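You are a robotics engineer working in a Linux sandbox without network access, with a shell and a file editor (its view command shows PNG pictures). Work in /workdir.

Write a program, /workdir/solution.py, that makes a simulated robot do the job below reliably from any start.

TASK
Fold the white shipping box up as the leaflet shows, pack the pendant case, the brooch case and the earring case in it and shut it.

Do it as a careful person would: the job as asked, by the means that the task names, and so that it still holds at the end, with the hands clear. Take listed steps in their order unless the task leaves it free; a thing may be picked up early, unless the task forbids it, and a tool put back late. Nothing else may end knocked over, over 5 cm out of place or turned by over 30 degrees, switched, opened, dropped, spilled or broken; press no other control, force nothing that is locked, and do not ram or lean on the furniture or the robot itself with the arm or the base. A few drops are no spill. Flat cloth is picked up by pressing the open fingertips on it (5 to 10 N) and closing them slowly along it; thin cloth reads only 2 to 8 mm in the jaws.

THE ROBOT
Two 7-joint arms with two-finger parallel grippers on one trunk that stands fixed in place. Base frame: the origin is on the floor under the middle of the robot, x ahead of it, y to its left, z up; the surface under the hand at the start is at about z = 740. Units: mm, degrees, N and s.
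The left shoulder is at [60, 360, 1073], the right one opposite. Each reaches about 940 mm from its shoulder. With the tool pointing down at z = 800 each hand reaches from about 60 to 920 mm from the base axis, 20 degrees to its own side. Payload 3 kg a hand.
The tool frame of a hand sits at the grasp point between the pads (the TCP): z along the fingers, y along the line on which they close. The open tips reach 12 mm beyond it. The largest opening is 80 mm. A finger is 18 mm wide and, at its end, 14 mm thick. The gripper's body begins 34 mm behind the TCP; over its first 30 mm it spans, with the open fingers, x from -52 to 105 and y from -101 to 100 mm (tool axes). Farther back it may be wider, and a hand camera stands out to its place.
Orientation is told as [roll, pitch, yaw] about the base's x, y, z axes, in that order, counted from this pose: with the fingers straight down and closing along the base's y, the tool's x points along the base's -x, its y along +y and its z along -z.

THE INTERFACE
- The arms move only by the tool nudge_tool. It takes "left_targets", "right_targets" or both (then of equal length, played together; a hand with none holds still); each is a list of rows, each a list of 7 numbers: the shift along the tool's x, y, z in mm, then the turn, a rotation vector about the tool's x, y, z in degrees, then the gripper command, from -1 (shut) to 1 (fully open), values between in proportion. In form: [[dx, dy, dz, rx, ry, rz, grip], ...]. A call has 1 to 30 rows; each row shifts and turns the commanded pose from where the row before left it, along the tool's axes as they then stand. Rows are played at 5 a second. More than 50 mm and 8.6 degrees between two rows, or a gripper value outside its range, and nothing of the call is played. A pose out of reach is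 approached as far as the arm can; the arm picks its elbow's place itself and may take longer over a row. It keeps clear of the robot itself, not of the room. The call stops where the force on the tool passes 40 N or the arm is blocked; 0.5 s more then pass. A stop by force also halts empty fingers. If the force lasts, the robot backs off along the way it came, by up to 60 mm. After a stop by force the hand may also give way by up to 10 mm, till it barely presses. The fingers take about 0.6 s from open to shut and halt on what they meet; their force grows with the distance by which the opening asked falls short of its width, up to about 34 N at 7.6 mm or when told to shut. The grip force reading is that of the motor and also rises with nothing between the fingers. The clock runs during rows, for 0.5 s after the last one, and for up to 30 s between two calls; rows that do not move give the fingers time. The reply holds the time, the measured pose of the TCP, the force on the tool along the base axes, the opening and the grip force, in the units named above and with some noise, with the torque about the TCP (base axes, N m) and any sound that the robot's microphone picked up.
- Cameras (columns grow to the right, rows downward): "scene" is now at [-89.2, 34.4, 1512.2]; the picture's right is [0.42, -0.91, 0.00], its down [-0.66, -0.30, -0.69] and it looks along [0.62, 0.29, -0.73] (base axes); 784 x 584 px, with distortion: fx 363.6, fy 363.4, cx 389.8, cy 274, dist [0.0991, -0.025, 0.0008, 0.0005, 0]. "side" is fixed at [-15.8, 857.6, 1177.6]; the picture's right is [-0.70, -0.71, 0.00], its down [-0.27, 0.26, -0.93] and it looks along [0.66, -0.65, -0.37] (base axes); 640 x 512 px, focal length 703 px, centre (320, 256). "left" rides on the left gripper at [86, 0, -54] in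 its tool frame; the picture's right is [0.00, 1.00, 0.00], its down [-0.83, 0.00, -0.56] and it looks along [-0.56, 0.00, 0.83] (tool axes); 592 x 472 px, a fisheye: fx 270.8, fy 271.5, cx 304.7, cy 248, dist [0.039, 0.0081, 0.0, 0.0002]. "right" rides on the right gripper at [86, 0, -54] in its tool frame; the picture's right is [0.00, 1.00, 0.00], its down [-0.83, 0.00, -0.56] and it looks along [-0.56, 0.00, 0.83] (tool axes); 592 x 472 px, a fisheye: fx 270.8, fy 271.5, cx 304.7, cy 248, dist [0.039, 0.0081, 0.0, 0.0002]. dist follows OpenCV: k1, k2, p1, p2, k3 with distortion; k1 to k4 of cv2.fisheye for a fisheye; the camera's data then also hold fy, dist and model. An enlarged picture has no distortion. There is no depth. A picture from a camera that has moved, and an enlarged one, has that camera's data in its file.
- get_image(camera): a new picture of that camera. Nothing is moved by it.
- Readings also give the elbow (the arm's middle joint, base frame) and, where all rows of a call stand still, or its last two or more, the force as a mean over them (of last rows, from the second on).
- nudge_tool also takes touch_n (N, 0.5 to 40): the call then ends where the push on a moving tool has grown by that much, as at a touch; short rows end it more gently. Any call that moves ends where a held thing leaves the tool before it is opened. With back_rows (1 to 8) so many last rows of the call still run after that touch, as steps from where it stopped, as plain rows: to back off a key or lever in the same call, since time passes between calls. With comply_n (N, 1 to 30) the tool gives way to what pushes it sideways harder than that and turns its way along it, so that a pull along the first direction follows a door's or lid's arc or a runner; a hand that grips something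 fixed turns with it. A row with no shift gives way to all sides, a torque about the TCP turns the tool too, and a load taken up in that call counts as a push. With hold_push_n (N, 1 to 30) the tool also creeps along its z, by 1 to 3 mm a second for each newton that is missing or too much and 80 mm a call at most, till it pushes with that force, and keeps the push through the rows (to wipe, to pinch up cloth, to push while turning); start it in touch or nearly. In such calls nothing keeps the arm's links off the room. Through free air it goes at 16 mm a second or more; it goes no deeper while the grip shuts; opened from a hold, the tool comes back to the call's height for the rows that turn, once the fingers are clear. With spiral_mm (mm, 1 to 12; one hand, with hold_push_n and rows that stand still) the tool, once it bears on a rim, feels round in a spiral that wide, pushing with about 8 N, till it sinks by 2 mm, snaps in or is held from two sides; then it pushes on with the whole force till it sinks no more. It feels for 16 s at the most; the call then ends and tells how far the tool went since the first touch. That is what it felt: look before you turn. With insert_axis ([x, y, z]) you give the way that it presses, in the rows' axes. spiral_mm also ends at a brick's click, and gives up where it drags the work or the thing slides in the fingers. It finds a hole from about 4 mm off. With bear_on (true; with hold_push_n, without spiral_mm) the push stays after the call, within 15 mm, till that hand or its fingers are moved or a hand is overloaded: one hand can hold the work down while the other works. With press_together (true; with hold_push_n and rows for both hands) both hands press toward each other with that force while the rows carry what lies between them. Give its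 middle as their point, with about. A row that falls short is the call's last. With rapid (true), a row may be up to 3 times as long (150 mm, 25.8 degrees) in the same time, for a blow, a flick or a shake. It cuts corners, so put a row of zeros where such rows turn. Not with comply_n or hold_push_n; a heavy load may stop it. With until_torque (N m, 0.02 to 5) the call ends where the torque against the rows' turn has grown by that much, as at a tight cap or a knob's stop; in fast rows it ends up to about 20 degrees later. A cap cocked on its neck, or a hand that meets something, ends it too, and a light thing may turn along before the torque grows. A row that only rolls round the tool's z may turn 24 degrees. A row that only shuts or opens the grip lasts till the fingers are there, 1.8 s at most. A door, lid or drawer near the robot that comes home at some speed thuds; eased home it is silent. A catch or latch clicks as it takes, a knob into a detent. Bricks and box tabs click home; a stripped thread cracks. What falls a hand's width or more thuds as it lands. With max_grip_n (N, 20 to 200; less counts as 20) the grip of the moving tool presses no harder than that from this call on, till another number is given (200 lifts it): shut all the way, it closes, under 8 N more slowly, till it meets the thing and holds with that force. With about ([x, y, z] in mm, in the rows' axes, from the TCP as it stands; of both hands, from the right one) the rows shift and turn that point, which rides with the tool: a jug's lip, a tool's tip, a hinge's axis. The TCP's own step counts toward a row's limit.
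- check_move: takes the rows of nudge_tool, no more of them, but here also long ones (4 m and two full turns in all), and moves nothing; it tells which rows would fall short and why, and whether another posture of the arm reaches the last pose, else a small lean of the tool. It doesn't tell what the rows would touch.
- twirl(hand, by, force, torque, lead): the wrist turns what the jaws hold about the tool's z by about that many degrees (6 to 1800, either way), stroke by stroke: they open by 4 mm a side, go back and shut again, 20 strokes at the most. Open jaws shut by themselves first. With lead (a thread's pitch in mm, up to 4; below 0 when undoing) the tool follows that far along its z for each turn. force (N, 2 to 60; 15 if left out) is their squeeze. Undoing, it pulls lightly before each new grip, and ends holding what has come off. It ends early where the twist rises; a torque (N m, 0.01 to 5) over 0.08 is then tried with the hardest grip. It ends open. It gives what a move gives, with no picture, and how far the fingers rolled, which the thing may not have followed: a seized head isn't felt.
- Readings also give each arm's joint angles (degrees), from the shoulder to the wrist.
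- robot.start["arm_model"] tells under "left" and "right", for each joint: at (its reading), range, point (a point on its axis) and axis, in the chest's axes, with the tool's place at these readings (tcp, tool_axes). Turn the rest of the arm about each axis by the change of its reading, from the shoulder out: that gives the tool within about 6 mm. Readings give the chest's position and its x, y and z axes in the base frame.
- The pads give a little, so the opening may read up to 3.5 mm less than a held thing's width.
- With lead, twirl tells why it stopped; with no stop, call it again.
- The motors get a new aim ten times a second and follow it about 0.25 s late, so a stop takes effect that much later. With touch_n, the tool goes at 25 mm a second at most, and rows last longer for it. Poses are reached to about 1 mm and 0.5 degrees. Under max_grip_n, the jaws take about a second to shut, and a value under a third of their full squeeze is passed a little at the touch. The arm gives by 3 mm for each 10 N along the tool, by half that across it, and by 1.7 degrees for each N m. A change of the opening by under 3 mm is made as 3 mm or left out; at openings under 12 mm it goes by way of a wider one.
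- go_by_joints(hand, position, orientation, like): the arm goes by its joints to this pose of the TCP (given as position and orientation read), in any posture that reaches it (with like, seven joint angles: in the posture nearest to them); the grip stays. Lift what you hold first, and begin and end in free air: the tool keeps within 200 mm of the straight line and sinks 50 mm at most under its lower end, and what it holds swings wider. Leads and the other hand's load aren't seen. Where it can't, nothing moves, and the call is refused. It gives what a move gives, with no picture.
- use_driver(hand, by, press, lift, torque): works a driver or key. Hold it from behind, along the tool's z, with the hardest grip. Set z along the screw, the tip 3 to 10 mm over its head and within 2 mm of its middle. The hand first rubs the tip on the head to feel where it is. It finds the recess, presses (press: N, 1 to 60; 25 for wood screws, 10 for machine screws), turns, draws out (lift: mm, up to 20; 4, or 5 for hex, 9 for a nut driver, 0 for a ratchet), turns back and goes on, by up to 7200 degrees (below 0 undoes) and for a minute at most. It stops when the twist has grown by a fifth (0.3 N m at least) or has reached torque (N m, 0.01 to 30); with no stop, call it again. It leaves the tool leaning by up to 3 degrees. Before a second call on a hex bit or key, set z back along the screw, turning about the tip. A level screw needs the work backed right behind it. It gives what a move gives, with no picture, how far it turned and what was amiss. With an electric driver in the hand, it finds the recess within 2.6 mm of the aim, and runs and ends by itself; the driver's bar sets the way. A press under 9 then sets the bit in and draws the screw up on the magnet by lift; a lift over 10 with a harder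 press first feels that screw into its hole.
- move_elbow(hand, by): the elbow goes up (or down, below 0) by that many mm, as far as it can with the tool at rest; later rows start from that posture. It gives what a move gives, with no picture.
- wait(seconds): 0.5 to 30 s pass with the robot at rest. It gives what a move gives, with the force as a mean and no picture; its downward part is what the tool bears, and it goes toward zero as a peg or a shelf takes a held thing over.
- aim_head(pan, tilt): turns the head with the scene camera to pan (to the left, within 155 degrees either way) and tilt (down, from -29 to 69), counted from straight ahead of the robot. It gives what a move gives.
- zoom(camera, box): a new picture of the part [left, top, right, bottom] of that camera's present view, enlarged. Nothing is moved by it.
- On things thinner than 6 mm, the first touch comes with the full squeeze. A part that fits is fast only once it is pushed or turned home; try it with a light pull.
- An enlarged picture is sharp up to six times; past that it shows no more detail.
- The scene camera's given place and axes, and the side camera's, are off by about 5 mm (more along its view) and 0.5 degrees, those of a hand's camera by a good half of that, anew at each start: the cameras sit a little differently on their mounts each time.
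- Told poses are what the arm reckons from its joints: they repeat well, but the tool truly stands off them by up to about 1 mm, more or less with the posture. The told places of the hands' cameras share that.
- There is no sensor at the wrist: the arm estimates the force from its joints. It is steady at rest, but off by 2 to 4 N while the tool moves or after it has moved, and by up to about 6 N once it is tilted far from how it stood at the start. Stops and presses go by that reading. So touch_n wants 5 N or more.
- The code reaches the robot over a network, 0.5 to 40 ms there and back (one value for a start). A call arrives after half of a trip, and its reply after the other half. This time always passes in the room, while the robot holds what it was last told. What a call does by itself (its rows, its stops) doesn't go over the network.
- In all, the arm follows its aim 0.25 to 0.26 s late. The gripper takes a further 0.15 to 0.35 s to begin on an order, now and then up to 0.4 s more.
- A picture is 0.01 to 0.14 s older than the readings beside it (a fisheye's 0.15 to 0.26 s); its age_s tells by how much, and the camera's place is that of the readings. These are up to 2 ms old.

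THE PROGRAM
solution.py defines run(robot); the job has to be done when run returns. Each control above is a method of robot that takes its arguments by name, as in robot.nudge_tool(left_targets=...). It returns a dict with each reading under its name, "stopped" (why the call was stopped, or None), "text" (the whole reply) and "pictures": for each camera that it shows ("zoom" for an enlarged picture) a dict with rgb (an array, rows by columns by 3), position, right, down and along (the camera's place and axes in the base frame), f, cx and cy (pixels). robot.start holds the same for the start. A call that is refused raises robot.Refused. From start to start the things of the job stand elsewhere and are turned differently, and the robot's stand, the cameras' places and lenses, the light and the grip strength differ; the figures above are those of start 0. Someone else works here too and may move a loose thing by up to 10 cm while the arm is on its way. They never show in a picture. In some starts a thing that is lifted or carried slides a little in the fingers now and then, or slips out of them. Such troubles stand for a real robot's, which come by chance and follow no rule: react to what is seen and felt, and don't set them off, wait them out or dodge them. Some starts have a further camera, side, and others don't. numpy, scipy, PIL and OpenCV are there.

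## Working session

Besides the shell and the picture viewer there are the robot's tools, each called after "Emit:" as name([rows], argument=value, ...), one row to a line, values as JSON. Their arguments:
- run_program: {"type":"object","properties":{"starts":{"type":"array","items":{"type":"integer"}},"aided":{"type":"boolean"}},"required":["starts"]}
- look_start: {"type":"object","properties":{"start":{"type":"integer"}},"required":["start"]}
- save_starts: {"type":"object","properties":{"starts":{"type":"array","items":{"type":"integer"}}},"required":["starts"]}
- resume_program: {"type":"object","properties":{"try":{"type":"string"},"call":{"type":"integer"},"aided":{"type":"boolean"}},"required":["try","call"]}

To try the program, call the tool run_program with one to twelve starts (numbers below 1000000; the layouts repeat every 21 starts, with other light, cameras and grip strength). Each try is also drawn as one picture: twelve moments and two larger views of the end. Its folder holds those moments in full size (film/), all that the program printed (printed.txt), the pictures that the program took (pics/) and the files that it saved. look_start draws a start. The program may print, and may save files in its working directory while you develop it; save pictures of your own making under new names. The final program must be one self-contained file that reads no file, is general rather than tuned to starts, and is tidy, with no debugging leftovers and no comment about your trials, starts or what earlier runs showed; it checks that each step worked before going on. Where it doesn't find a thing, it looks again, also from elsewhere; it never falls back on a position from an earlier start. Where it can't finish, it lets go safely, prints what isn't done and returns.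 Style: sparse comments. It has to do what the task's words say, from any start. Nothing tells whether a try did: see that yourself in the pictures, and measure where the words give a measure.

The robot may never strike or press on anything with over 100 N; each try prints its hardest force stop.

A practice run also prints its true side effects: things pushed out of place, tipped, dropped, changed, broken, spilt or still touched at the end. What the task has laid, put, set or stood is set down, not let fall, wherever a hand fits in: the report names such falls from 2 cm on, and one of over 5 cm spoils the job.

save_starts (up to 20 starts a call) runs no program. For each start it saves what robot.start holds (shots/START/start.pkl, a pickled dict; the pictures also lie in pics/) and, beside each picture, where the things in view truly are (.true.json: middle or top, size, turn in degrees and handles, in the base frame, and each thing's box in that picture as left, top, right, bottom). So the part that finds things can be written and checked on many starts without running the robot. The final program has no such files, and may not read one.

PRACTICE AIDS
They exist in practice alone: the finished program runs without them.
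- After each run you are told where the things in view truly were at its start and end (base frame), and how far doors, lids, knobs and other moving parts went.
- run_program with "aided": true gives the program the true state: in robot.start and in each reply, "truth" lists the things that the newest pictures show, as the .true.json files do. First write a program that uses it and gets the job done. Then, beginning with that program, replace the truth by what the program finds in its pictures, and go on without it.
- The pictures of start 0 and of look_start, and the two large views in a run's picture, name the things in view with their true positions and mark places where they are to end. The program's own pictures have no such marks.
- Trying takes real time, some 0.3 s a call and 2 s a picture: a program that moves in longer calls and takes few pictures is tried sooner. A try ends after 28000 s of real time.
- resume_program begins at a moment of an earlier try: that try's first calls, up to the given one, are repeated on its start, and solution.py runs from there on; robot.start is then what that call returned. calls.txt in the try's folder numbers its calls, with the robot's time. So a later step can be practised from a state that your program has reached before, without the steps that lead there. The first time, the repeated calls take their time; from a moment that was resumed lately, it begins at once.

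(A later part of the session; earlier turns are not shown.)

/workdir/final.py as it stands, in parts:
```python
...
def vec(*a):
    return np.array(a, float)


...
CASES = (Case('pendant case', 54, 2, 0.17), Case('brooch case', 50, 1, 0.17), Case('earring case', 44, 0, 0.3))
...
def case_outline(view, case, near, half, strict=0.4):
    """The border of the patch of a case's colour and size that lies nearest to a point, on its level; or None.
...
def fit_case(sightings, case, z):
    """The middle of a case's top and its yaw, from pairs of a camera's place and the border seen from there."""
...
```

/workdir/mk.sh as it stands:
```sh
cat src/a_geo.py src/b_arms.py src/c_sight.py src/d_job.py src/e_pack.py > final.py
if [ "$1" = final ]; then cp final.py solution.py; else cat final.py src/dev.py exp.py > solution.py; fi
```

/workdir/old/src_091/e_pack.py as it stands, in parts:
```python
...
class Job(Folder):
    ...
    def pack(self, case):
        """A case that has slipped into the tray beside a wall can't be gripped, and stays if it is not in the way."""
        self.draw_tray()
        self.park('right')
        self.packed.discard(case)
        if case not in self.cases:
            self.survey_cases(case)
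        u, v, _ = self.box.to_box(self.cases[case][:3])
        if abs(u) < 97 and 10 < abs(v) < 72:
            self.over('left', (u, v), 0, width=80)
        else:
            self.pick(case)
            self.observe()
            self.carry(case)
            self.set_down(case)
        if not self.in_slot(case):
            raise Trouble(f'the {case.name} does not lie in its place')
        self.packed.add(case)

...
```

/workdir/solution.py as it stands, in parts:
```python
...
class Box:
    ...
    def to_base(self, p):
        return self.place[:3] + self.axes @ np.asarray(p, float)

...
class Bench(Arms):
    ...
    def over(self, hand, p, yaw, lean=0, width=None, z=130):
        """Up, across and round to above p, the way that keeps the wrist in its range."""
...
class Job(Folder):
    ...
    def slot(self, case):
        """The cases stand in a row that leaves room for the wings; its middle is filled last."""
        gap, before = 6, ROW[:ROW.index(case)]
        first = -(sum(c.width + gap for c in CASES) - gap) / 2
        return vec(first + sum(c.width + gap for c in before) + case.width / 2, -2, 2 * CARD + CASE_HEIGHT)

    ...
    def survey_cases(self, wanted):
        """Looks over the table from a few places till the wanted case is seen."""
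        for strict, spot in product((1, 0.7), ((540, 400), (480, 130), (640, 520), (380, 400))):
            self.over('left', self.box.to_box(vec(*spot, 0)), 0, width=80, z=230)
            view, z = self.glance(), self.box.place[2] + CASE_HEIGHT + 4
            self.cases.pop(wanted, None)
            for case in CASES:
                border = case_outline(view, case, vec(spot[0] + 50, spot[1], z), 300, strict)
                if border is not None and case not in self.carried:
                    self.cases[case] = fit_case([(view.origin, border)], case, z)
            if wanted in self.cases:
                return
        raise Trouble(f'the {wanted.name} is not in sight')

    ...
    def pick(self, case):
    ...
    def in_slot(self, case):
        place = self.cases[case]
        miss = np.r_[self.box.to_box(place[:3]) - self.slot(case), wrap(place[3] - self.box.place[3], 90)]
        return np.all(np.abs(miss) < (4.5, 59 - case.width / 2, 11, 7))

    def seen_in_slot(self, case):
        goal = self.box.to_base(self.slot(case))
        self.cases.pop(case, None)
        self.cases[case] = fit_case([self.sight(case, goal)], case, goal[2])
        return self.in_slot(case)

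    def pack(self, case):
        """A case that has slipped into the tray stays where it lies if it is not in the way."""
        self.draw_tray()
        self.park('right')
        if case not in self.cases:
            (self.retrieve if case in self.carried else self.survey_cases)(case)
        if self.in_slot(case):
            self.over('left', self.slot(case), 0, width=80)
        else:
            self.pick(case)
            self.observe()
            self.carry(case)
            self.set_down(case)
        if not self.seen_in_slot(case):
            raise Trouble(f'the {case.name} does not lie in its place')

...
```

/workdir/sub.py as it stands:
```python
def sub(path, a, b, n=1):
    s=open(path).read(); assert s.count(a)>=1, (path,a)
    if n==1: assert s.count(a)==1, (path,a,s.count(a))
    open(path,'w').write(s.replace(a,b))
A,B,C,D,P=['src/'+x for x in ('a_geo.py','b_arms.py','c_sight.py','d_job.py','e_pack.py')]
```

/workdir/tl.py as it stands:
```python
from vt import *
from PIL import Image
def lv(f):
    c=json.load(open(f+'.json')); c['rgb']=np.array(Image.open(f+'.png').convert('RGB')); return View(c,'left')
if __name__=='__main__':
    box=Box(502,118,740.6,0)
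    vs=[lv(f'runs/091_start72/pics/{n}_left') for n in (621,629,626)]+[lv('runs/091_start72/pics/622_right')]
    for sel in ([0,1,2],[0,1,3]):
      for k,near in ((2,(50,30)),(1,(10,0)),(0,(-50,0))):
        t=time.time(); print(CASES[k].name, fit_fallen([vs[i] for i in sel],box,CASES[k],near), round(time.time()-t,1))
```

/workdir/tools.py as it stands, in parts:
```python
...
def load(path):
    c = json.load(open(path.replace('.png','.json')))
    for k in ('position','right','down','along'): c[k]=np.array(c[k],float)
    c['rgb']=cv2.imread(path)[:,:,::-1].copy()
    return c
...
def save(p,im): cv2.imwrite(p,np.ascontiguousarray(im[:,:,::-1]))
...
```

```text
truly, parts that move: white shipping box lid turns from 90 (shut) to 0 (open) degrees: 0 at the start, -2.5 to 93.2 on the way, 93.2 at the end; white shipping box back wall turns from 90 (shut) to 0 (open) degrees: -0 at the start, -1 to 90.6 on the way, 87.4 at the end; white shipping box left lid wing turns from 90 (shut) to 0 (open) degrees: 0 at the start, 0 to 159.7 on the way, 94.5 at the end; white shipping box lid flap turns from 90 (shut) to 0 (open) degrees: 0 at the start, 0 to 107.4 on the way, 86.5 at the end; white shipping box right lid wing turns from 90 (shut) to 0 (open) degrees: 0 at the start, 0 to 164.4 on the way, 97.8 at the end; white shipping box left back ear turns from 90 (shut) to 0 (open) degrees: 0 at the start, -27.8 to 157 on the way, 89.4 at the end; white shipping box right back ear turns from 90 (shut) to 0 (open) degrees: 0 at the start, -20.4 to 157.4 on the way, 89.4 at the end; white shipping box inner wall turns from 90 (shut) to 0 (open) degrees: 0 at the start, 0 to 109.8 on the way, 91.7 at the end
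The box is folded, packed and shut.

start 78: the program ran to its end; ended at 984 s after 608 calls; force stops 0; side effects: none; picture: runs/100_start78/film.png
truly, at the start (base frame, mm): white shipping box middle [670.0, 120.0, 741.0], turned -180.0 degrees; pendant case middle [588.0, 494.0, 756.0], turned 119.0 degrees; white shipping box inside top [670.0, 118.0, 743.0], turned -180.0 degrees; brooch case middle [518.0, 446.0, 756.0], turned 124.0 degrees; earring case middle [449.0, 399.0, 756.0], turned 129.0 degrees; white shipping box right back ear middle [550.0, 24.0, 741.0], turned to 0.0 degrees (shut 90.0, open 0.0); order board middle [518.0, 446.0, 743.0], turned 124.0 degrees; white shipping box right lid wing middle [560.0, -70.0, 741.0], turned to 0.0 degrees (shut 90.0, open 0.0); white shipping box right side middle [549.0, 120.0, 741.0], turned to 0.0 degrees (shut 90.0, open 0.0); white shipping box back wall middle [670.0, 24.0, 741.0], turned to -0.0 degrees (shut 90.0, open 0.0); white shipping box lid middle [670.0, -67.0, 741.0], turned to 0.0 degrees (shut 90.0, open 0.0); white shipping box right front ear middle [549.0, 217.0, 741.0], turned to -0.0 degrees (shut 90.0, open 0.0); white shipping box lid flap middle [670.0, -153.0, 741.0], turned to 0.0 degrees (shut 90.0, open 0.0); white shipping box front wall middle [670.0, 215.0, 741.0], turned to -0.0 degrees (shut 90.0, open 0.0); white shipping box left back ear middle [790.0, 24.0, 741.0], turned to 0.0 degrees (shut 90.0, open 0.0); white shipping box left lid wing middle [780.0, -70.0, 741.0], turned to 0.0 degrees (shut 90.0, open 0.0)
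truly, at the end (base frame, mm): white shipping box middle [503.0, 118.0, 741.0], turned 180.0 degrees; pendant case middle [447.0, 112.0, 753.0], turned 89.0 degrees; white shipping box inside top [503.0, 117.0, 743.0], turned 180.0 degrees; brooch case middle [558.0, 112.0, 753.0], turned 89.0 degrees; earring case middle [504.0, 112.0, 753.0], turned 89.0 degrees; white shipping box wall top middle [504.0, 187.0, 790.0], turned to 87.7 degrees (shut 90.0, open 0.0); white shipping box front wall middle [504.0, 190.0, 766.0], turned to 89.4 degrees (shut 90.0, open 0.0); white shipping box lid flap middle [504.0, 178.0, 769.0], turned to 86.6 degrees (shut 90.0, open 0.0); white shipping box inner wall middle [504.0, 183.0, 766.0], turned to 91.4 degrees (shut 90.0, open 0.0); white shipping box right front ear middle [436.0, 187.0, 766.0], turned to 89.6 degrees (shut 90.0, open 0.0); white shipping box left front ear middle [571.0, 186.0, 766.0], turned to 89.6 degrees (shut 90.0, open 0.0); white shipping box lid middle [503.0, 111.0, 789.0], turned to 93.1 degrees (shut 90.0, open 0.0); white shipping box back wall middle [503.0, 46.0, 766.0], turned to 87.4 degrees (shut 90.0, open 0.0); white shipping box right back ear middle [433.0, 50.0, 766.0], turned to 89.5 degrees (shut 90.0, open 0.0); white shipping box left back ear middle [573.0, 49.0, 766.0], turned to 89.5 degrees (shut 90.0, open 0.0); white shipping box right lid wing middle [412.0, 114.0, 771.0], turned to 92.4 degrees (shut 90.0, open 0.0)
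truly, parts that move: white shipping box right back ear turns from 90 (shut) to 0 (open) degrees: 0 at the start, -20.3 to 158.2 on the way, 89.5 at the end; white shipping box right lid wing turns from 90 (shut) to 0 (open) degrees: 0 at the start, 0 to 156.5 on the way, 92.4 at the end; white shipping box right side turns from 90 (shut) to 0 (open) degrees: 0 at the start, 0 to 145 on the way, 89.3 at the end; white shipping box back wall turns from 90 (shut) to 0 (open) degrees: -0 at the start, -1.1 to 90.6 on the way, 87.4 at the end; white shipping box lid turns from 90 (shut) to 0 (open) degrees: 0 at the start, -2.6 to 93.1 on the way, 93.1 at the end; white shipping box right front ear turns from 90 (shut) to 0 (open) degrees: -0 at the start, -20 to 140.4 on the way, 89.6 at the end; white shipping box lid flap turns from 90 (shut) to 0 (open) degrees: 0 at the start, 0 to 110.4 on the way, 86.6 at the end; white shipping box front wall turns from 90 (shut) to 0 (open) degrees: -0 at the start, -0 to 91 on the way, 89.4 at the end
The box is folded, packed and shut.

start 79: the program ran to its end; ended at 1023 s after 632 calls; force stops 0; side effects: none; picture: runs/100_start79/film.png
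truly, at the start (base frame, mm): white shipping box middle [670.0, 120.0, 741.0], turned -180.0 degrees; pendant case middle [685.0, 406.0, 756.0], turned 100.0 degrees; white shipping box inside top [670.0, 118.0, 743.0], turned -180.0 degrees; brooch case middle [603.0, 384.0, 756.0], turned 105.0 degrees; earring case middle [523.0, 362.0, 756.0], turned 110.0 degrees; white shipping box right back ear middle [550.0, 24.0, 741.0], turned to 0.0 degrees (shut 90.0, open 0.0); white shipping box back wall middle [670.0, 24.0, 741.0], turned to -0.0 degrees (shut 90.0, open 0.0); white shipping box right side middle [549.0, 120.0, 741.0], turned to 0.0 degrees (shut 90.0, open 0.0); white shipping box right lid wing middle [560.0, -70.0, 741.0], turned to 0.0 degrees (shut 90.0, open 0.0); white shipping box lid middle [670.0, -67.0, 741.0], turned to 0.0 degrees (shut 90.0, open 0.0); white shipping box left back ear middle [790.0, 24.0, 741.0], turned to 0.0 degrees (shut 90.0, open 0.0); white shipping box right front ear middle [549.0, 217.0, 741.0], turned to -0.0 degrees (shut 90.0, open 0.0); white shipping box lid flap middle [670.0, -153.0, 741.0], turned to 0.0 degrees (shut 90.0, open 0.0); white shipping box front wall middle [670.0, 215.0, 741.0], turned to -0.0 degrees (shut 90.0, open 0.0); white shipping box left lid wing middle [780.0, -70.0, 741.0], turned to 0.0 degrees (shut 90.0, open 0.0); white shipping box left side middle [791.0, 120.0, 741.0], turned to 0.0 degrees (shut 90.0, open 0.0)
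truly, at the end (base frame, mm): white shipping box middle [504.0, 116.0, 741.0], turned -180.0 degrees; pendant case middle [451.0, 114.0, 753.0], turned 89.0 degrees; white shipping box inside top [504.0, 114.0, 743.0], turned -180.0 degrees; brooch case middle [560.0, 113.0, 753.0], turned 90.0 degrees; earring case middle [506.0, 114.0, 753.0], turned 90.0 degrees; white shipping box wall top middle [504.0, 185.0, 790.0], turned to 86.4 degrees (shut 90.0, open 0.0); white shipping box front wall middle [504.0, 188.0, 766.0], turned to 89.4 degrees (shut 90.0, open 0.0); white shipping box inner wall middle [504.0, 181.0, 766.0], turned to 92.8 degrees (shut 90.0, open 0.0); white shipping box lid flap middle [504.0, 176.0, 765.0], turned to 85.3 degrees (shut 90.0, open 0.0); white shipping box right front ear middle [437.0, 184.0, 766.0], turned to 89.6 degrees (shut 90.0, open 0.0); white shipping box left front ear middle [572.0, 184.0, 766.0], turned to 89.6 degrees (shut 90.0, open 0.0); white shipping box lid middle [504.0, 109.0, 787.0], turned to 94.4 degrees (shut 90.0, open 0.0); white shipping box back wall middle [504.0, 43.0, 766.0], turned to 87.5 degrees (shut 90.0, open 0.0); white shipping box right back ear middle [435.0, 48.0, 766.0], turned to 89.5 degrees (shut 90.0, open 0.0); white shipping box left back ear middle [574.0, 48.0, 766.0], turned to 89.5 degrees (shut 90.0, open 0.0); order board middle [603.0, 384.0, 743.0], turned 105.0 degrees
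truly, parts that move: white shipping box right back ear turns from 90 (shut) to 0 (open) degrees: 0 at the start, -19.6 to 157.5 on the way, 89.5 at the end; white shipping box back wall turns from 90 (shut) to 0 (open) degrees: -0 at the start, -1.4 to 90.7 on the way, 87.5 at the end; white shipping box right side turns from 90 (shut) to 0 (open) degrees: 0 at the start, 0 to 144.7 on the way, 89.6 at the end; white shipping box right lid wing turns from 90 (shut) to 0 (open) degrees: 0 at the start, 0 to 157.1 on the way, 92.9 at the end; white shipping box lid turns from 90 (shut) to 0 (open) degrees: 0 at the start, -2.5 to 94.4 on the way, 94.4 at the end; white shipping box left back ear turns from 90 (shut) to 0 (open) degrees: 0 at the start, -28.7 to 163.8 on the way, 89.5 at the end; white shipping box right front ear turns from 90 (shut) to 0 (open) degrees: -0 at the start, -19.2 to 140.9 on the way, 89.6 at the end; white shipping box lid flap turns from 90 (shut) to 0 (open) degrees: 0 at the start, 0 to 107.2 on the way, 85.3 at the end
The box is folded, packed and shut.

start 80: the program ran to its end; ended at 1013 s after 634 calls; force stops 0; side effects: none; picture: runs/100_start80/film.png
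truly, at the start (base frame, mm): white shipping box middle [670.0, 120.0, 741.0], turned -180.0 degrees; pendant case middle [621.0, 415.0, 756.0], turned -70.0 degrees; white shipping box inside top [670.0, 118.0, 743.0], turned -180.0 degrees; brooch case middle [698.0, 451.0, 756.0], turned -65.0 degrees; earring case middle [773.0, 486.0, 756.0], turned -60.0 degrees; white shipping box right lid wing middle [560.0, -70.0, 741.0], turned to 0.0 degrees (shut 90.0, open 0.0); white shipping box right back ear middle [550.0, 24.0, 741.0], turned to 0.0 degrees (shut 90.0, open 0.0); white shipping box lid middle [670.0, -67.0, 741.0], turned to 0.0 degrees (shut 90.0, open 0.0); white shipping box back wall middle [670.0, 24.0, 741.0], turned to -0.0 degrees (shut 90.0, open 0.0); white shipping box right front ear middle [549.0, 217.0, 741.0], turned to -0.0 degrees (shut 90.0, open 0.0); white shipping box right side middle [549.0, 120.0, 741.0], turned to 0.0 degrees (shut 90.0, open 0.0); white shipping box lid flap middle [670.0, -153.0, 741.0], turned to 0.0 degrees (shut 90.0, open 0.0); order board middle [698.0, 451.0, 743.0], turned -65.0 degrees; white shipping box inner wall middle [670.0, 270.0, 741.0], turned to 0.0 degrees (shut 90.0, open 0.0); white shipping box left lid wing middle [780.0, -70.0, 741.0], turned to 0.0 degrees (shut 90.0, open 0.0); white shipping box left back ear middle [790.0, 24.0, 741.0], turned to 0.0 degrees (shut 90.0, open 0.0)
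truly, at the end (base frame, mm): white shipping box middle [500.0, 119.0, 741.0], turned 180.0 degrees; pendant case middle [446.0, 115.0, 753.0], turned -91.0 degrees; white shipping box inside top [500.0, 117.0, 743.0], turned 180.0 degrees; brooch case middle [556.0, 115.0, 753.0], turned -91.0 degrees; earring case middle [505.0, 114.0, 753.0], turned -91.0 degrees; white shipping box wall top middle [501.0, 187.0, 790.0], turned to 87.2 degrees (shut 90.0, open 0.0); white shipping box front wall middle [501.0, 190.0, 766.0], turned to 89.4 degrees (shut 90.0, open 0.0); white shipping box inner wall middle [501.0, 183.0, 766.0], turned to 91.9 degrees (shut 90.0, open 0.0); white shipping box lid flap middle [501.0, 179.0, 768.0], turned to 86.4 degrees (shut 90.0, open 0.0); white shipping box right front ear middle [433.0, 187.0, 766.0], turned to 89.6 degrees (shut 90.0, open 0.0); white shipping box left front ear middle [568.0, 187.0, 766.0], turned to 89.6 degrees (shut 90.0, open 0.0); white shipping box lid middle [500.0, 111.0, 789.0], turned to 93.3 degrees (shut 90.0, open 0.0); white shipping box back wall middle [500.0, 46.0, 766.0], turned to 87.4 degrees (shut 90.0, open 0.0); white shipping box right back ear middle [430.0, 50.0, 766.0], turned to 89.5 degrees (shut 90.0, open 0.0); white shipping box left back ear middle [570.0, 50.0, 766.0], turned to 89.5 degrees (shut 90.0, open 0.0); white shipping box right lid wing middle [409.0, 115.0, 771.0], turned to 93.4 degrees (shut 90.0, open 0.0)
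truly, parts that move: white shipping box right lid wing turns from 90 (shut) to 0 (open) degrees: 0 at the start, 0 to 158.1 on the way, 93.4 at the end; white shipping box right back ear turns from 90 (shut) to 0 (open) degrees: 0 at the start, -20.9 to 157 on the way, 89.5 at the end; white shipping box lid turns from 90 (shut) to 0 (open) degrees: 0 at the start, -2.5 to 93.3 on the way, 93.3 at the end; white shipping box back wall turns from 90 (shut) to 0 (open) degrees: -0 at the start, -0.6 to 90.6 on the way, 87.4 at the end; white shipping box right front ear turns from 90 (shut) to 0 (open) degrees: -0 at the start, -20.5 to 140 on the way, 89.6 at the end; white shipping box right side turns from 90 (shut) to 0 (open) degrees: 0 at the start, 0 to 145.2 on the way, 89.3 at the end; white shipping box lid flap turns from 90 (shut) to 0 (open) degrees: 0 at the start, 0 to 108.9 on the way, 86.4 at the end; white shipping box inner wall turns from 90 (shut) to 0 (open) degrees: 0 at the start, 0 to 108.8 on the way, 91.9 at the end
The box is folded, packed and shut.

start 81: the program ran to its end; ended at 998 s after 615 calls; force stops 0; side effects: none; picture: runs/100_start81/film.png
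truly, at the start (base frame, mm): white shipping box middle [670.0, 120.0, 741.0], turned -180.0 degrees; pendant case middle [634.0, 399.0, 756.0], turned -77.0 degrees; white shipping box inside top [670.0, 118.0, 743.0], turned -180.0 degrees; brooch case middle [715.0, 425.0, 756.0], turned -72.0 degrees; earring case middle [794.0, 451.0, 756.0], turned -67.0 degrees; white shipping box right back ear middle [550.0, 24.0, 741.0], turned to 0.0 degrees (shut 90.0, open 0.0); white shipping box right lid wing middle [560.0, -70.0, 741.0], turned to 0.0 degrees (shut 90.0, open 0.0); white shipping box right side middle [549.0, 120.0, 741.0], turned to 0.0 degrees (shut 90.0, open 0.0); white shipping box right front ear middle [549.0, 217.0, 741.0], turned to -0.0 degrees (shut 90.0, open 0.0); white shipping box lid middle [670.0, -67.0, 741.0], turned to 0.0 degrees (shut 90.0, open 0.0); white shipping box back wall middle [670.0, 24.0, 741.0], turned to -0.0 degrees (shut 90.0, open 0.0); white shipping box lid flap middle [670.0, -153.0, 741.0], turned to 0.0 degrees (shut 90.0, open 0.0); white shipping box inner wall middle [670.0, 270.0, 741.0], turned to 0.0 degrees (shut 90.0, open 0.0)
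truly, at the end (base frame, mm): white shipping box middle [503.0, 115.0, 741.0], turned 179.0 degrees; pendant case middle [447.0, 111.0, 753.0], turned -91.0 degrees; white shipping box inside top [503.0, 113.0, 743.0], turned 179.0 degrees; brooch case middle [559.0, 110.0, 753.0], turned -90.0 degrees; earring case middle [506.0, 111.0, 753.0], turned -91.0 degrees; white shipping box wall top middle [504.0, 183.0, 790.0], turned to 87.0 degrees (shut 90.0, open 0.0); white shipping box front wall middle [504.0, 187.0, 766.0], turned to 89.4 degrees (shut 90.0, open 0.0); white shipping box inner wall middle [504.0, 180.0, 766.0], turned to 92.1 degrees (shut 90.0, open 0.0); white shipping box lid flap middle [504.0, 175.0, 767.0], turned to 86.0 degrees (shut 90.0, open 0.0); white shipping box right front ear middle [436.0, 184.0, 766.0], turned to 89.6 degrees (shut 90.0, open 0.0); white shipping box left front ear middle [571.0, 182.0, 766.0], turned to 89.6 degrees (shut 90.0, open 0.0); white shipping box lid middle [503.0, 108.0, 788.0], turned to 93.7 degrees (shut 90.0, open 0.0); white shipping box back wall middle [502.0, 42.0, 766.0], turned to 87.5 degrees (shut 90.0, open 0.0); white shipping box right back ear middle [432.0, 47.0, 766.0], turned to 89.6 degrees (shut 90.0, open 0.0); white shipping box left back ear middle [572.0, 46.0, 766.0], turned to 89.5 degrees (shut 90.0, open 0.0); white shipping box right lid wing middle [412.0, 112.0, 770.0], turned to 92.9 degrees (shut 90.0, open 0.0)
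truly, parts that move: white shipping box right back ear turns from 90 (shut) to 0 (open) degrees: 0 at the start, -19.8 to 158.5 on the way, 89.6 at the end; white shipping box right lid wing turns from 90 (shut) to 0 (open) degrees: 0 at the start, 0 to 156.3 on the way, 92.9 at the end; white shipping box right side turns from 90 (shut) to 0 (open) degrees: 0 at the start, 0 to 144.8 on the way, 89.4 at the end; white shipping box right front ear turns from 90 (shut) to 0 (open) degrees: -0 at the start, -19.5 to 142.8 on the way, 89.6 at the end; white shipping box lid turns from 90 (shut) to 0 (open) degrees: 0 at the start, -2.5 to 93.7 on the way, 93.7 at the end; white shipping box back wall turns from 90 (shut) to 0 (open) degrees: -0 at the start, -1.2 to 90.6 on the way, 87.5 at the end; white shipping box lid flap turns from 90 (shut) to 0 (open) degrees: 0 at the start, 0 to 107.9 on the way, 86 at the end; white shipping box inner wall turns from 90 (shut) to 0 (open) degrees: 0 at the start, 0 to 109.4 on the way, 92.1 at the end
The box is folded, packed and shut.

start 82: the program ran to its end; ended at 987 s after 611 calls; force stops 0; side effects: none; picture: runs/100_start82/film.png
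truly, at the start (base frame, mm): white shipping box middle [670.0, 120.0, 741.0], turned -180.0 degrees; pendant case middle [677.0, 381.0, 756.0], turned 92.0 degrees; white shipping box inside top [670.0, 118.0, 743.0], turned -180.0 degrees; brooch case middle [592.0, 370.0, 756.0], turned 97.0 degrees; earring case middle [510.0, 360.0, 756.0], turned 102.0 degrees; order board middle [592.0, 370.0, 743.0], turned 97.0 degrees; white shipping box right back ear middle [550.0, 25.0, 741.0], turned to 0.0 degrees (shut 90.0, open 0.0); white shipping box right lid wing middle [560.0, -69.0, 741.0], turned to 0.0 degrees (shut 90.0, open 0.0); white shipping box right side middle [549.0, 120.0, 741.0], turned to 0.0 degrees (shut 90.0, open 0.0); white shipping box back wall middle [670.0, 24.0, 741.0], turned to -0.0 degrees (shut 90.0, open 0.0); white shipping box lid middle [670.0, -66.0, 741.0], turned to 0.0 degrees (shut 90.0, open 0.0); white shipping box right front ear middle [549.0, 217.0, 741.0], turned to -0.0 degrees (shut 90.0, open 0.0); white shipping box lid flap middle [670.0, -152.0, 741.0], turned to 0.0 degrees (shut 90.0, open 0.0); white shipping box inner wall middle [670.0, 270.0, 741.0], turned to 0.0 degrees (shut 90.0, open 0.0); white shipping box wall top middle [670.0, 243.0, 741.0], turned to -0.0 degrees (shut 90.0, open 0.0); white shipping box front wall middle [670.0, 216.0, 741.0], turned to -0.0 degrees (shut 90.0, open 0.0)
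truly, at the end (base frame, mm): white shipping box middle [502.0, 117.0, 741.0], turned 180.0 degrees; pendant case middle [446.0, 114.0, 753.0], turned 89.0 degrees; white shipping box inside top [502.0, 116.0, 743.0], turned 180.0 degrees; brooch case middle [558.0, 113.0, 753.0], turned 90.0 degrees; earring case middle [504.0, 112.0, 753.0], turned 89.0 degrees; white shipping box wall top middle [503.0, 186.0, 790.0], turned to 89.2 degrees (shut 90.0, open 0.0); white shipping box front wall middle [503.0, 189.0, 766.0], turned to 89.4 degrees (shut 90.0, open 0.0); white shipping box inner wall middle [503.0, 182.0, 766.0], turned to 89.9 degrees (shut 90.0, open 0.0); white shipping box lid flap middle [503.0, 178.0, 766.0], turned to 85.7 degrees (shut 90.0, open 0.0); white shipping box right front ear middle [435.0, 186.0, 766.0], turned to 89.6 degrees (shut 90.0, open 0.0); white shipping box left front ear middle [570.0, 185.0, 766.0], turned to 89.6 degrees (shut 90.0, open 0.0); white shipping box lid middle [502.0, 110.0, 788.0], turned to 94.0 degrees (shut 90.0, open 0.0); white shipping box back wall middle [502.0, 45.0, 766.0], turned to 87.5 degrees (shut 90.0, open 0.0); order board middle [592.0, 370.0, 743.0], turned 97.0 degrees; white shipping box right back ear middle [432.0, 49.0, 766.0], turned to 89.5 degrees (shut 90.0, open 0.0); white shipping box left back ear middle [572.0, 48.0, 766.0], turned to 89.4 degrees (shut 90.0, open 0.0)
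truly, parts that move: white shipping box right back ear turns from 90 (shut) to 0 (open) degrees: 0 at the start, -18.4 to 157.5 on the way, 89.5 at the end; white shipping box right lid wing turns from 90 (shut) to 0 (open) degrees: 0 at the start, 0 to 156.9 on the way, 92.8 at the end; white shipping box right side turns from 90 (shut) to 0 (open) degrees: 0 at the start, 0 to 144.2 on the way, 89.5 at the end; white shipping box back wall turns from 90 (shut) to 0 (open) degrees: -0 at the start, -1.5 to 90.6 on the way, 87.5 at the end; white shipping box lid turns from 90 (shut) to 0 (open) degrees: 0 at the start, -2.5 to 94 on the way, 94 at the end; white shipping box right front ear turns from 90 (shut) to 0 (open) degrees: -0 at the start, -18.1 to 140.8 on the way, 89.6 at the end; white shipping box lid flap turns from 90 (shut) to 0 (open) degrees: 0 at the start, 0 to 108.8 on the way, 85.7 at the end; white shipping box inner wall turns from 90 (shut) to 0 (open) degrees: 0 at the start, 0 to 108 on the way, 89.9 at the end
The box is folded, packed and shut.

start 83: the program ran to its end; ended at 992 s after 607 calls; force stops 0; side effects: none; picture: runs/100_start83/film.png
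truly, at the start (base frame, mm): white shipping box middle [620.0, 120.0, 741.0], turned -180.0 degrees; pendant case middle [589.0, 495.0, 756.0], turned 137.0 degrees; white shipping box inside top [620.0, 118.0, 743.0], turned -180.0 degrees; brooch case middle [537.0, 428.0, 756.0], turned 142.0 degrees; earring case middle [486.0, 362.0, 756.0], turned 147.0 degrees; order board middle [537.0, 428.0, 743.0], turned 142.0 degrees; white shipping box right front ear middle [499.0, 217.0, 741.0], turned to -0.0 degrees (shut 90.0, open 0.0); white shipping box right lid wing middle [510.0, -70.0, 741.0], turned to 0.0 degrees (shut 90.0, open 0.0); white shipping box right back ear middle [500.0, 24.0, 741.0], turned to 0.0 degrees (shut 90.0, open 0.0); white shipping box inner wall middle [620.0, 270.0, 741.0], turned to 0.0 degrees (shut 90.0, open 0.0); white shipping box lid middle [620.0, -67.0, 741.0], turned to 0.0 degrees (shut 90.0, open 0.0); white shipping box back wall middle [620.0, 24.0, 741.0], turned to -0.0 degrees (shut 90.0, open 0.0); white shipping box wall top middle [620.0, 243.0, 741.0], turned to -0.0 degrees (shut 90.0, open 0.0); white shipping box lid flap middle [620.0, -153.0, 741.0], turned to 0.0 degrees (shut 90.0, open 0.0); white shipping box right side middle [499.0, 120.0, 741.0], turned to 0.0 degrees (shut 90.0, open 0.0); white shipping box front wall middle [620.0, 215.0, 741.0], turned to -0.0 degrees (shut 90.0, open 0.0)
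truly, at the end (base frame, mm): white shipping box middle [503.0, 118.0, 741.0], turned -180.0 degrees; pendant case middle [450.0, 115.0, 753.0], turned -180.0 degrees; white shipping box inside top [503.0, 116.0, 743.0], turned -180.0 degrees; brooch case middle [560.0, 116.0, 753.0], turned -180.0 degrees; earring case middle [506.0, 115.0, 753.0], turned 180.0 degrees; white shipping box wall top middle [503.0, 187.0, 790.0], turned to 87.3 degrees (shut 90.0, open 0.0); white shipping box front wall middle [503.0, 190.0, 766.0], turned to 89.4 degrees (shut 90.0, open 0.0); white shipping box inner wall middle [503.0, 183.0, 766.0], turned to 91.9 degrees (shut 90.0, open 0.0); white shipping box lid flap middle [503.0, 178.0, 766.0], turned to 85.7 degrees (shut 90.0, open 0.0); white shipping box right front ear middle [436.0, 186.0, 766.0], turned to 89.6 degrees (shut 90.0, open 0.0); white shipping box left front ear middle [571.0, 187.0, 766.0], turned to 89.6 degrees (shut 90.0, open 0.0); white shipping box lid middle [503.0, 111.0, 788.0], turned to 94.0 degrees (shut 90.0, open 0.0); white shipping box back wall middle [504.0, 45.0, 766.0], turned to 87.5 degrees (shut 90.0, open 0.0); white shipping box right back ear middle [434.0, 49.0, 766.0], turned to 89.5 degrees (shut 90.0, open 0.0); order board middle [537.0, 428.0, 743.0], turned 142.0 degrees; white shipping box left back ear middle [574.0, 50.0, 766.0], turned to 89.4 degrees (shut 90.0, open 0.0)
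truly, parts that move: white shipping box right front ear turns from 90 (shut) to 0 (open) degrees: -0 at the start, -18.5 to 140.4 on the way, 89.6 at the end; white shipping box right lid wing turns from 90 (shut) to 0 (open) degrees: 0 at the start, 0 to 154.2 on the way, 91.5 at the end; white shipping box right back ear turns from 90 (shut) to 0 (open) degrees: 0 at the start, -18.8 to 156.3 on the way, 89.5 at the end; white shipping box inner wall turns from 90 (shut) to 0 (open) degrees: 0 at the start, 0 to 108.6 on the way, 91.9 at the end; white shipping box lid turns from 90 (shut) to 0 (open) degrees: 0 at the start, -2.5 to 94 on the way, 94 at the end; white shipping box back wall turns from 90 (shut) to 0 (open) degrees: -0 at the start, -0.6 to 90.6 on the way, 87.5 at the end; white shipping box wall top turns from 90 (shut) to 0 (open) degrees: -0 at the start, -0.2 to 97.7 on the way, 87.3 at the end; white shipping box lid flap turns from 90 (shut) to 0 (open) degrees: 0 at the start, 0 to 107.9 on the way, 85.7 at the end
The box is folded, packed and shut.

start 84: the program ran to its end; ended at 1020 s after 646 calls; force stops 0; side effects: none; picture: runs/100_start84/film.png
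truly, at the start (base frame, mm): white shipping box middle [670.0, 120.0, 741.0], turned -180.0 degrees; pendant case middle [551.0, 537.0, 756.0], turned 163.0 degrees; white shipping box inside top [670.0, 118.0, 743.0], turned -180.0 degrees; brooch case middle [534.0, 454.0, 756.0], turned 168.0 degrees; earring case middle [516.0, 372.0, 756.0], turned 173.0 degrees; white shipping box lid middle [670.0, -67.0, 741.0], turned to 0.0 degrees (shut 90.0, open 0.0); white shipping box back wall middle [670.0, 24.0, 741.0], turned to -0.0 degrees (shut 90.0, open 0.0); order board middle [534.0, 454.0, 743.0], turned 168.0 degrees; white shipping box left lid wing middle [780.0, -70.0, 741.0], turned to 0.0 degrees (shut 90.0, open 0.0); white shipping box left back ear middle [790.0, 24.0, 741.0], turned to 0.0 degrees (shut 90.0, open 0.0); white shipping box lid flap middle [670.0, -153.0, 741.0], turned to 0.0 degrees (shut 90.0, open 0.0); white shipping box right lid wing middle [560.0, -70.0, 741.0], turned to 0.0 degrees (shut 90.0, open 0.0); white shipping box right back ear middle [550.0, 24.0, 741.0], turned to 0.0 degrees (shut 90.0, open 0.0); box leaflet middle [932.0, 74.0, 873.0], turned -89.0 degrees; white shipping box left side middle [791.0, 120.0, 741.0], turned to 0.0 degrees (shut 90.0, open 0.0); white shipping box right side middle [549.0, 120.0, 741.0], turned to 0.0 degrees (shut 90.0, open 0.0)
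truly, at the end (base frame, mm): white shipping box middle [500.0, 119.0, 741.0], turned 180.0 degrees; pendant case middle [448.0, 117.0, 753.0], turned 179.0 degrees; white shipping box inside top [500.0, 117.0, 743.0], turned 180.0 degrees; brooch case middle [557.0, 115.0, 753.0], turned 179.0 degrees; earring case middle [502.0, 116.0, 753.0], turned 180.0 degrees; white shipping box wall top middle [501.0, 187.0, 790.0], turned to 86.3 degrees (shut 90.0, open 0.0); white shipping box front wall middle [501.0, 191.0, 766.0], turned to 89.4 degrees (shut 90.0, open 0.0); white shipping box inner wall middle [501.0, 183.0, 766.0], turned to 92.9 degrees (shut 90.0, open 0.0); white shipping box lid flap middle [501.0, 179.0, 766.0], turned to 85.6 degrees (shut 90.0, open 0.0); white shipping box right front ear middle [433.0, 187.0, 766.0], turned to 89.6 degrees (shut 90.0, open 0.0); white shipping box left front ear middle [568.0, 187.0, 766.0], turned to 89.6 degrees (shut 90.0, open 0.0); white shipping box lid middle [500.0, 112.0, 788.0], turned to 94.1 degrees (shut 90.0, open 0.0); white shipping box back wall middle [500.0, 46.0, 766.0], turned to 87.5 degrees (shut 90.0, open 0.0); white shipping box right back ear middle [430.0, 51.0, 766.0], turned to 90.3 degrees (shut 90.0, open 0.0); white shipping box left back ear middle [570.0, 50.0, 766.0], turned to 90.0 degrees (shut 90.0, open 0.0); white shipping box right lid wing middle [409.0, 115.0, 769.0], turned to 93.1 degrees (shut 90.0, open 0.0)
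truly, parts that move: white shipping box lid turns from 90 (shut) to 0 (open) degrees: 0 at the start, -2.5 to 94.1 on the way, 94.1 at the end; white shipping box back wall turns from 90 (shut) to 0 (open) degrees: -0 at the start, -1.6 to 90.6 on the way, 87.5 at the end; white shipping box left lid wing turns from 90 (shut) to 0 (open) degrees: 0 at the start, 0 to 157.3 on the way, 93.5 at the end; white shipping box left back ear turns from 90 (shut) to 0 (open) degrees: 0 at the start, -27.8 to 158.2 on the way, 90 at the end; white shipping box lid flap turns from 90 (shut) to 0 (open) degrees: 0 at the start, 0 to 108.9 on the way, 85.6 at the end; white shipping box right lid wing turns from 90 (shut) to 0 (open) degrees: 0 at the start, 0 to 156.8 on the way, 93.1 at the end; white shipping box right back ear turns from 90 (shut) to 0 (open) degrees: 0 at the start, -19.8 to 157.2 on the way, 90.3 at the end; white shipping box left side turns from 90 (shut) to 0 (open) degrees: 0 at the start, 0 to 148 on the way, 89.5 at the end
packing the pendant case: the pendant case does not lie in its place
The box is folded, packed and shut.
```

```bash
cd /workdir; cat > tl6.py <<'E'
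from tl import *
fs=[f for f in sorted(glob.glob('runs/100_start84/pics/*_left.png')) if int(f[-12:-9])>470]
T={l.split()[0]:l.split()[1] for l in open('runs/100_start84/calls.txt') if l[0].isdigit()}
fs=fs[:20]
W=Image.new('RGB',(1500,960))
for i,f in enumerate(fs):
    v=lv(f[:-4]); W.paste(Image.fromarray(v.rgb).resize((300,240)),(300*(i%5),240*(i//5))); print(i,f[-12:-9],v.origin.round())
W.save('v/a.png')
E
python3 tl6.py; cmp solution.py old/solution_100.py && echo same
```

```text
0 481 [501. -54. 856.]
1 492 [501. -54. 856.]
2 499 [416. 214. 925.]
3 508 [501. 164. 970.]
4 525 [ 404.  285. 1035.]
5 530 [ 453.  399. 1025.]
6 533 [471. 565. 947.]
7 536 [471. 563. 866.]
8 539 [470. 563. 842.]
9 544 [470. 563. 819.]
10 548 [361. 115. 848.]
11 560 [360. 115. 894.]
12 565 [ 407.  285. 1035.]
13 570 [367. 113. 940.]
14 573 [363. 116. 863.]
15 576 [361. 114. 839.]
16 581 [362. 114. 816.]
17 585 [363. 116. 849.]
18 595 [362. 116. 894.]
19 600 [453. 474. 946.]
same
```

View /workdir/v/a.png

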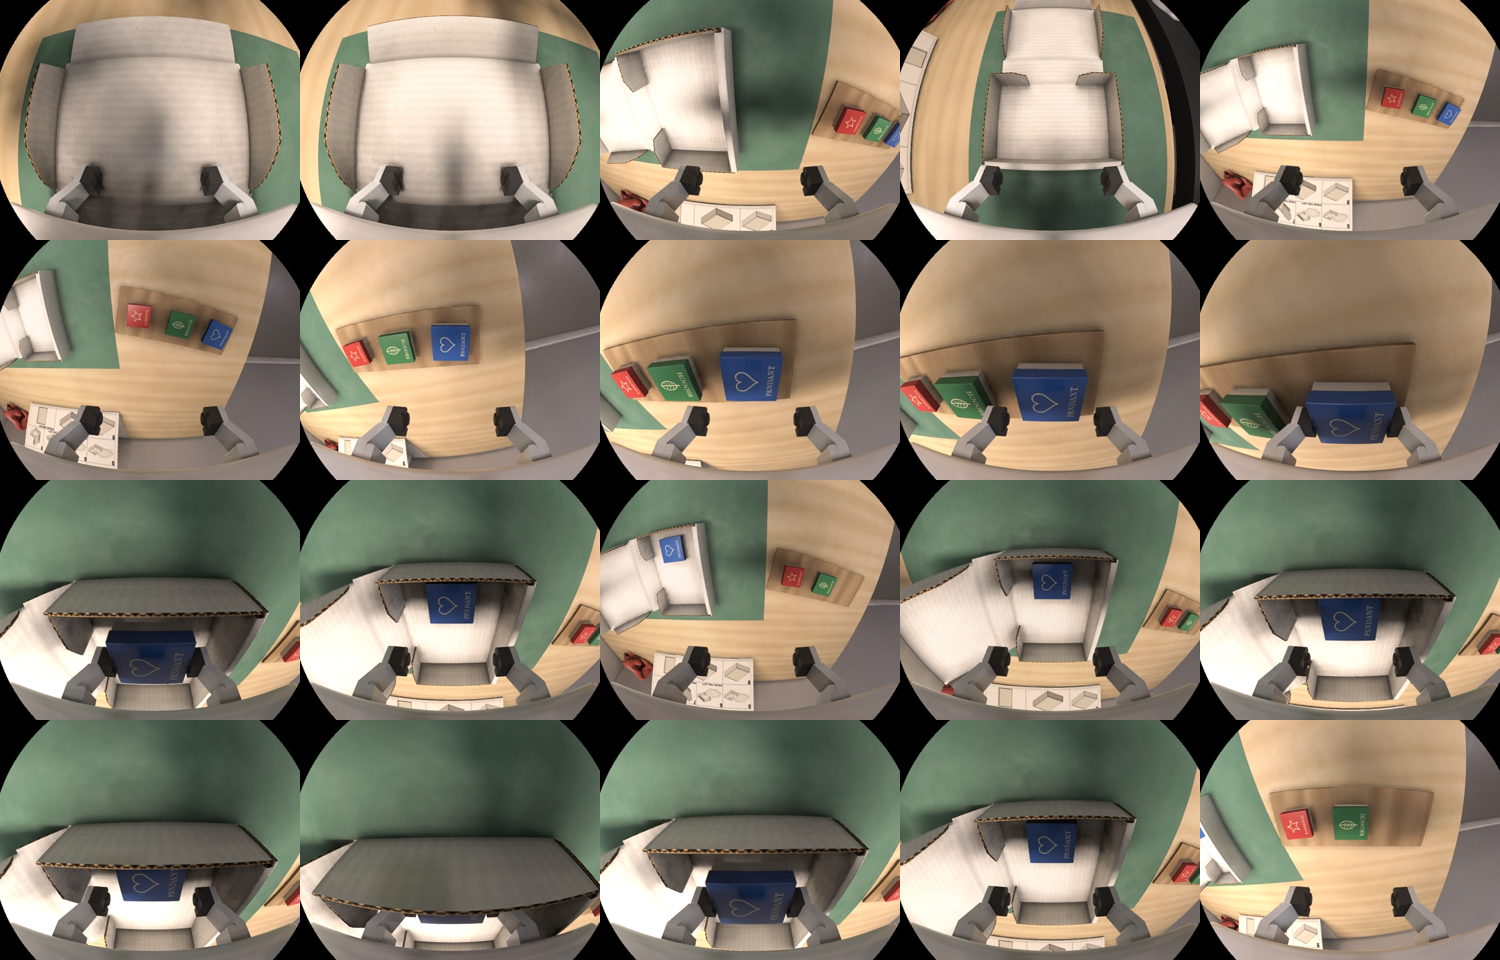

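View /workdir/runs/100_start84/film.png

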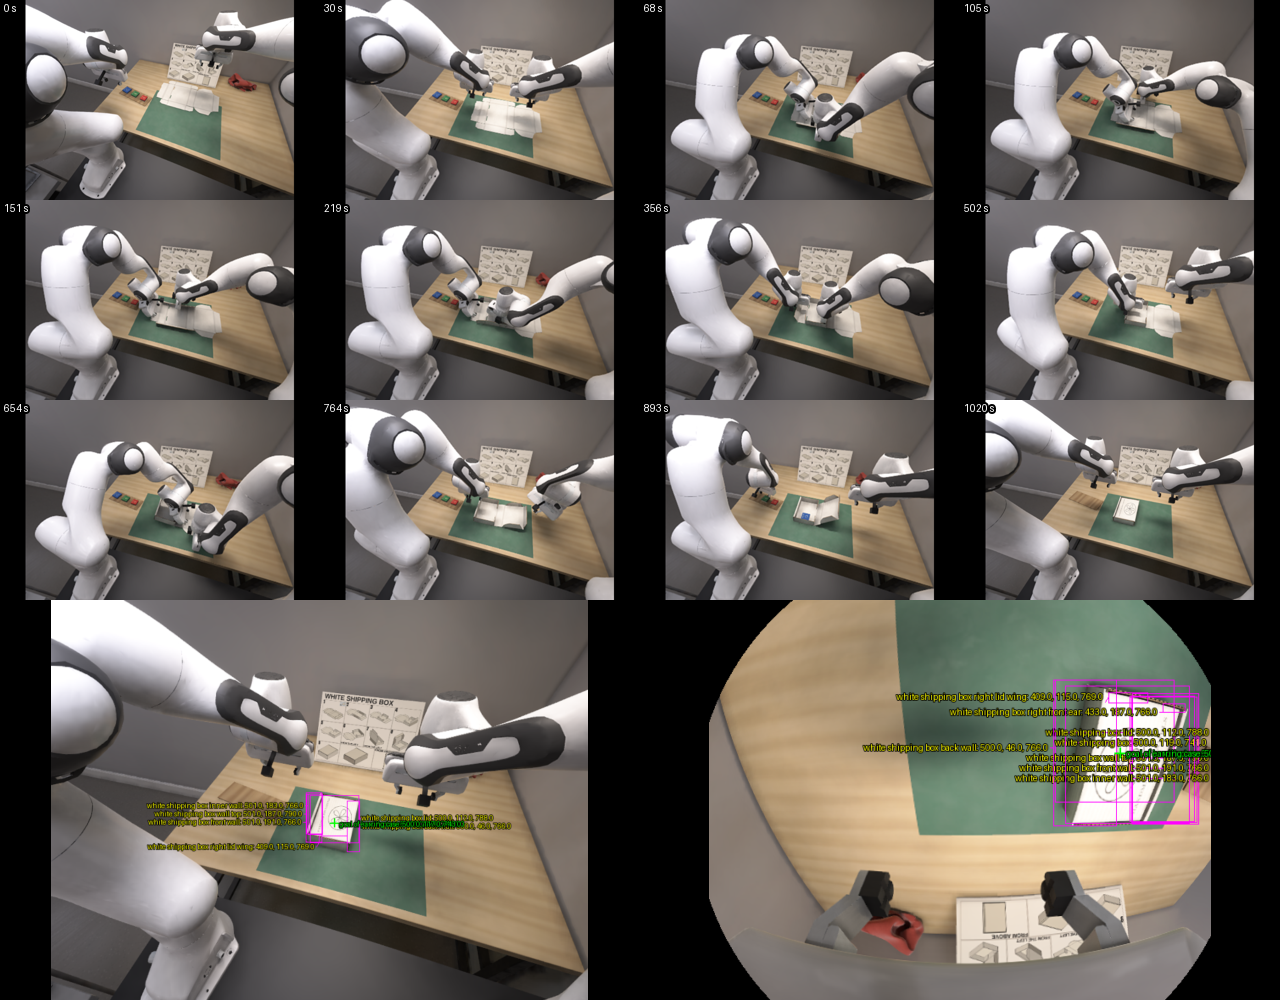

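```bash
cd /workdir; cat > tl7.py <<'E'
from tl import *
case=CASES[0]
for s in range(75,85):
    out=[]
    for f in sorted(glob.glob(f'runs/100_start{s}/pics/*_left.json')):
        c=json.load(open(f)); p=c['position']
        if int(f[-13:-10])>480 and 350<p[0]<380 and 100<p[1]<130 and p[2]>830:
            v=lv(f[:-5]); near=vec(p[0]+86,p[1],763.6 if p[2]>860 else p[2]-54); b=case_outline(v,case,near,70)
            out.append(f"{f[-13:-10]} z{p[2]:.0f} "+('None' if b is None else str((fit_case([(v.origin,b)],case,near[2])-np.r_[near,0]).round(1))))
    print(s,' | '.join(out))
E
python3 tl7.py
```

```text
75 551 z849 [  2.2  -1.3  -3.9 180.8] | 563 z895 [-0.8 -2.4 -4.5 90.4]
76 544 z849 [ 0.1 -1.2  0.6  1.1] | 555 z895 [-2.4 -3.8 -0.9 89.8]
77 554 z848 [-1.4  0.1 -4.8 90.6] | 564 z894 [-0.3 -1.  -4.8 -0.3]
78 543 z849 [ 0.9 -1.6  2.1 89.7] | 554 z894 [-1.1 -2.6 -0.6 88.7]
79 565 z848 [ 1.4 -2.2 -3.2  0.4] | 577 z894 [ 1.9 -3.6 -6.6 89.6]
80 542 z850 [-0.2  3.8  1.2  1.1] | 552 z895 [-0.4  3.  -1.9 90. ]
81 551 z849 [ 2.  -2.5 -4.8  0.9] | 563 z895 [-0.5 -5.1 -4.  89.5]
82 546 z849 [ 1.1 -0.5 -2.5  0.5] | 557 z896 [-1.8 -2.5 -2.6 89.2]
83 540 z850 [-2.8  2.5  0.4 90.5] | 552 z895 [-2.5  1.1 -3.5 89.9]
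84 548 z848 [ 2.7 -2.7  1.9 90.3] | 560 z894 [ 7.4 -5.6 -6.2 90.2] | 570 z940 [-4.9 -2.  -1.5 -0.4] | 573 z863 [-1.4 -4.5  0.8 89.5] | 576 z839 [  9.7 -10.9  -4.7  82.1] | 585 z849 [ 2.1 -3.2  2.6 90.2] | 595 z894 [ 3.4 -4.9 -2.5 -0.8]
```

```bash
cd /workdir; python3 - <<'E'
from sub import *
sub(P, """        goal = self.box.to_base(self.slot(case))
        self.cases.pop(case, None)
""", """        goal = self.box.to_base(self.slot(case))
        self.over('left', (25, 0), 0, width=80)
        self.cases.pop(case, None)
""")
sub(P, """        if self.in_slot(case):
            self.over('left', self.slot(case), 0, width=80)
        else:
            self.pick(case)
""", """        if not self.in_slot(case):
            self.pick(case)
""")
sub(P, """        for case in CASES:
            self.over('left', (25, 0), 0, width=80)
            if case not in""", """        for case in CASES:
            if case not in""")
E
sh mk.sh final; python3 -c "import solution"; diff old/solution_100.py solution.py; cp solution.py old/solution_101.py
```

```text
1431a1432
>         self.over('left', (25, 0), 0, width=80)
1442,1444c1443
<         if self.in_slot(case):
<             self.over('left', self.slot(case), 0, width=80)
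<         else:
---
>         if not self.in_slot(case):
1454d1452
<             self.over('left', (25, 0), 0, width=80)
```

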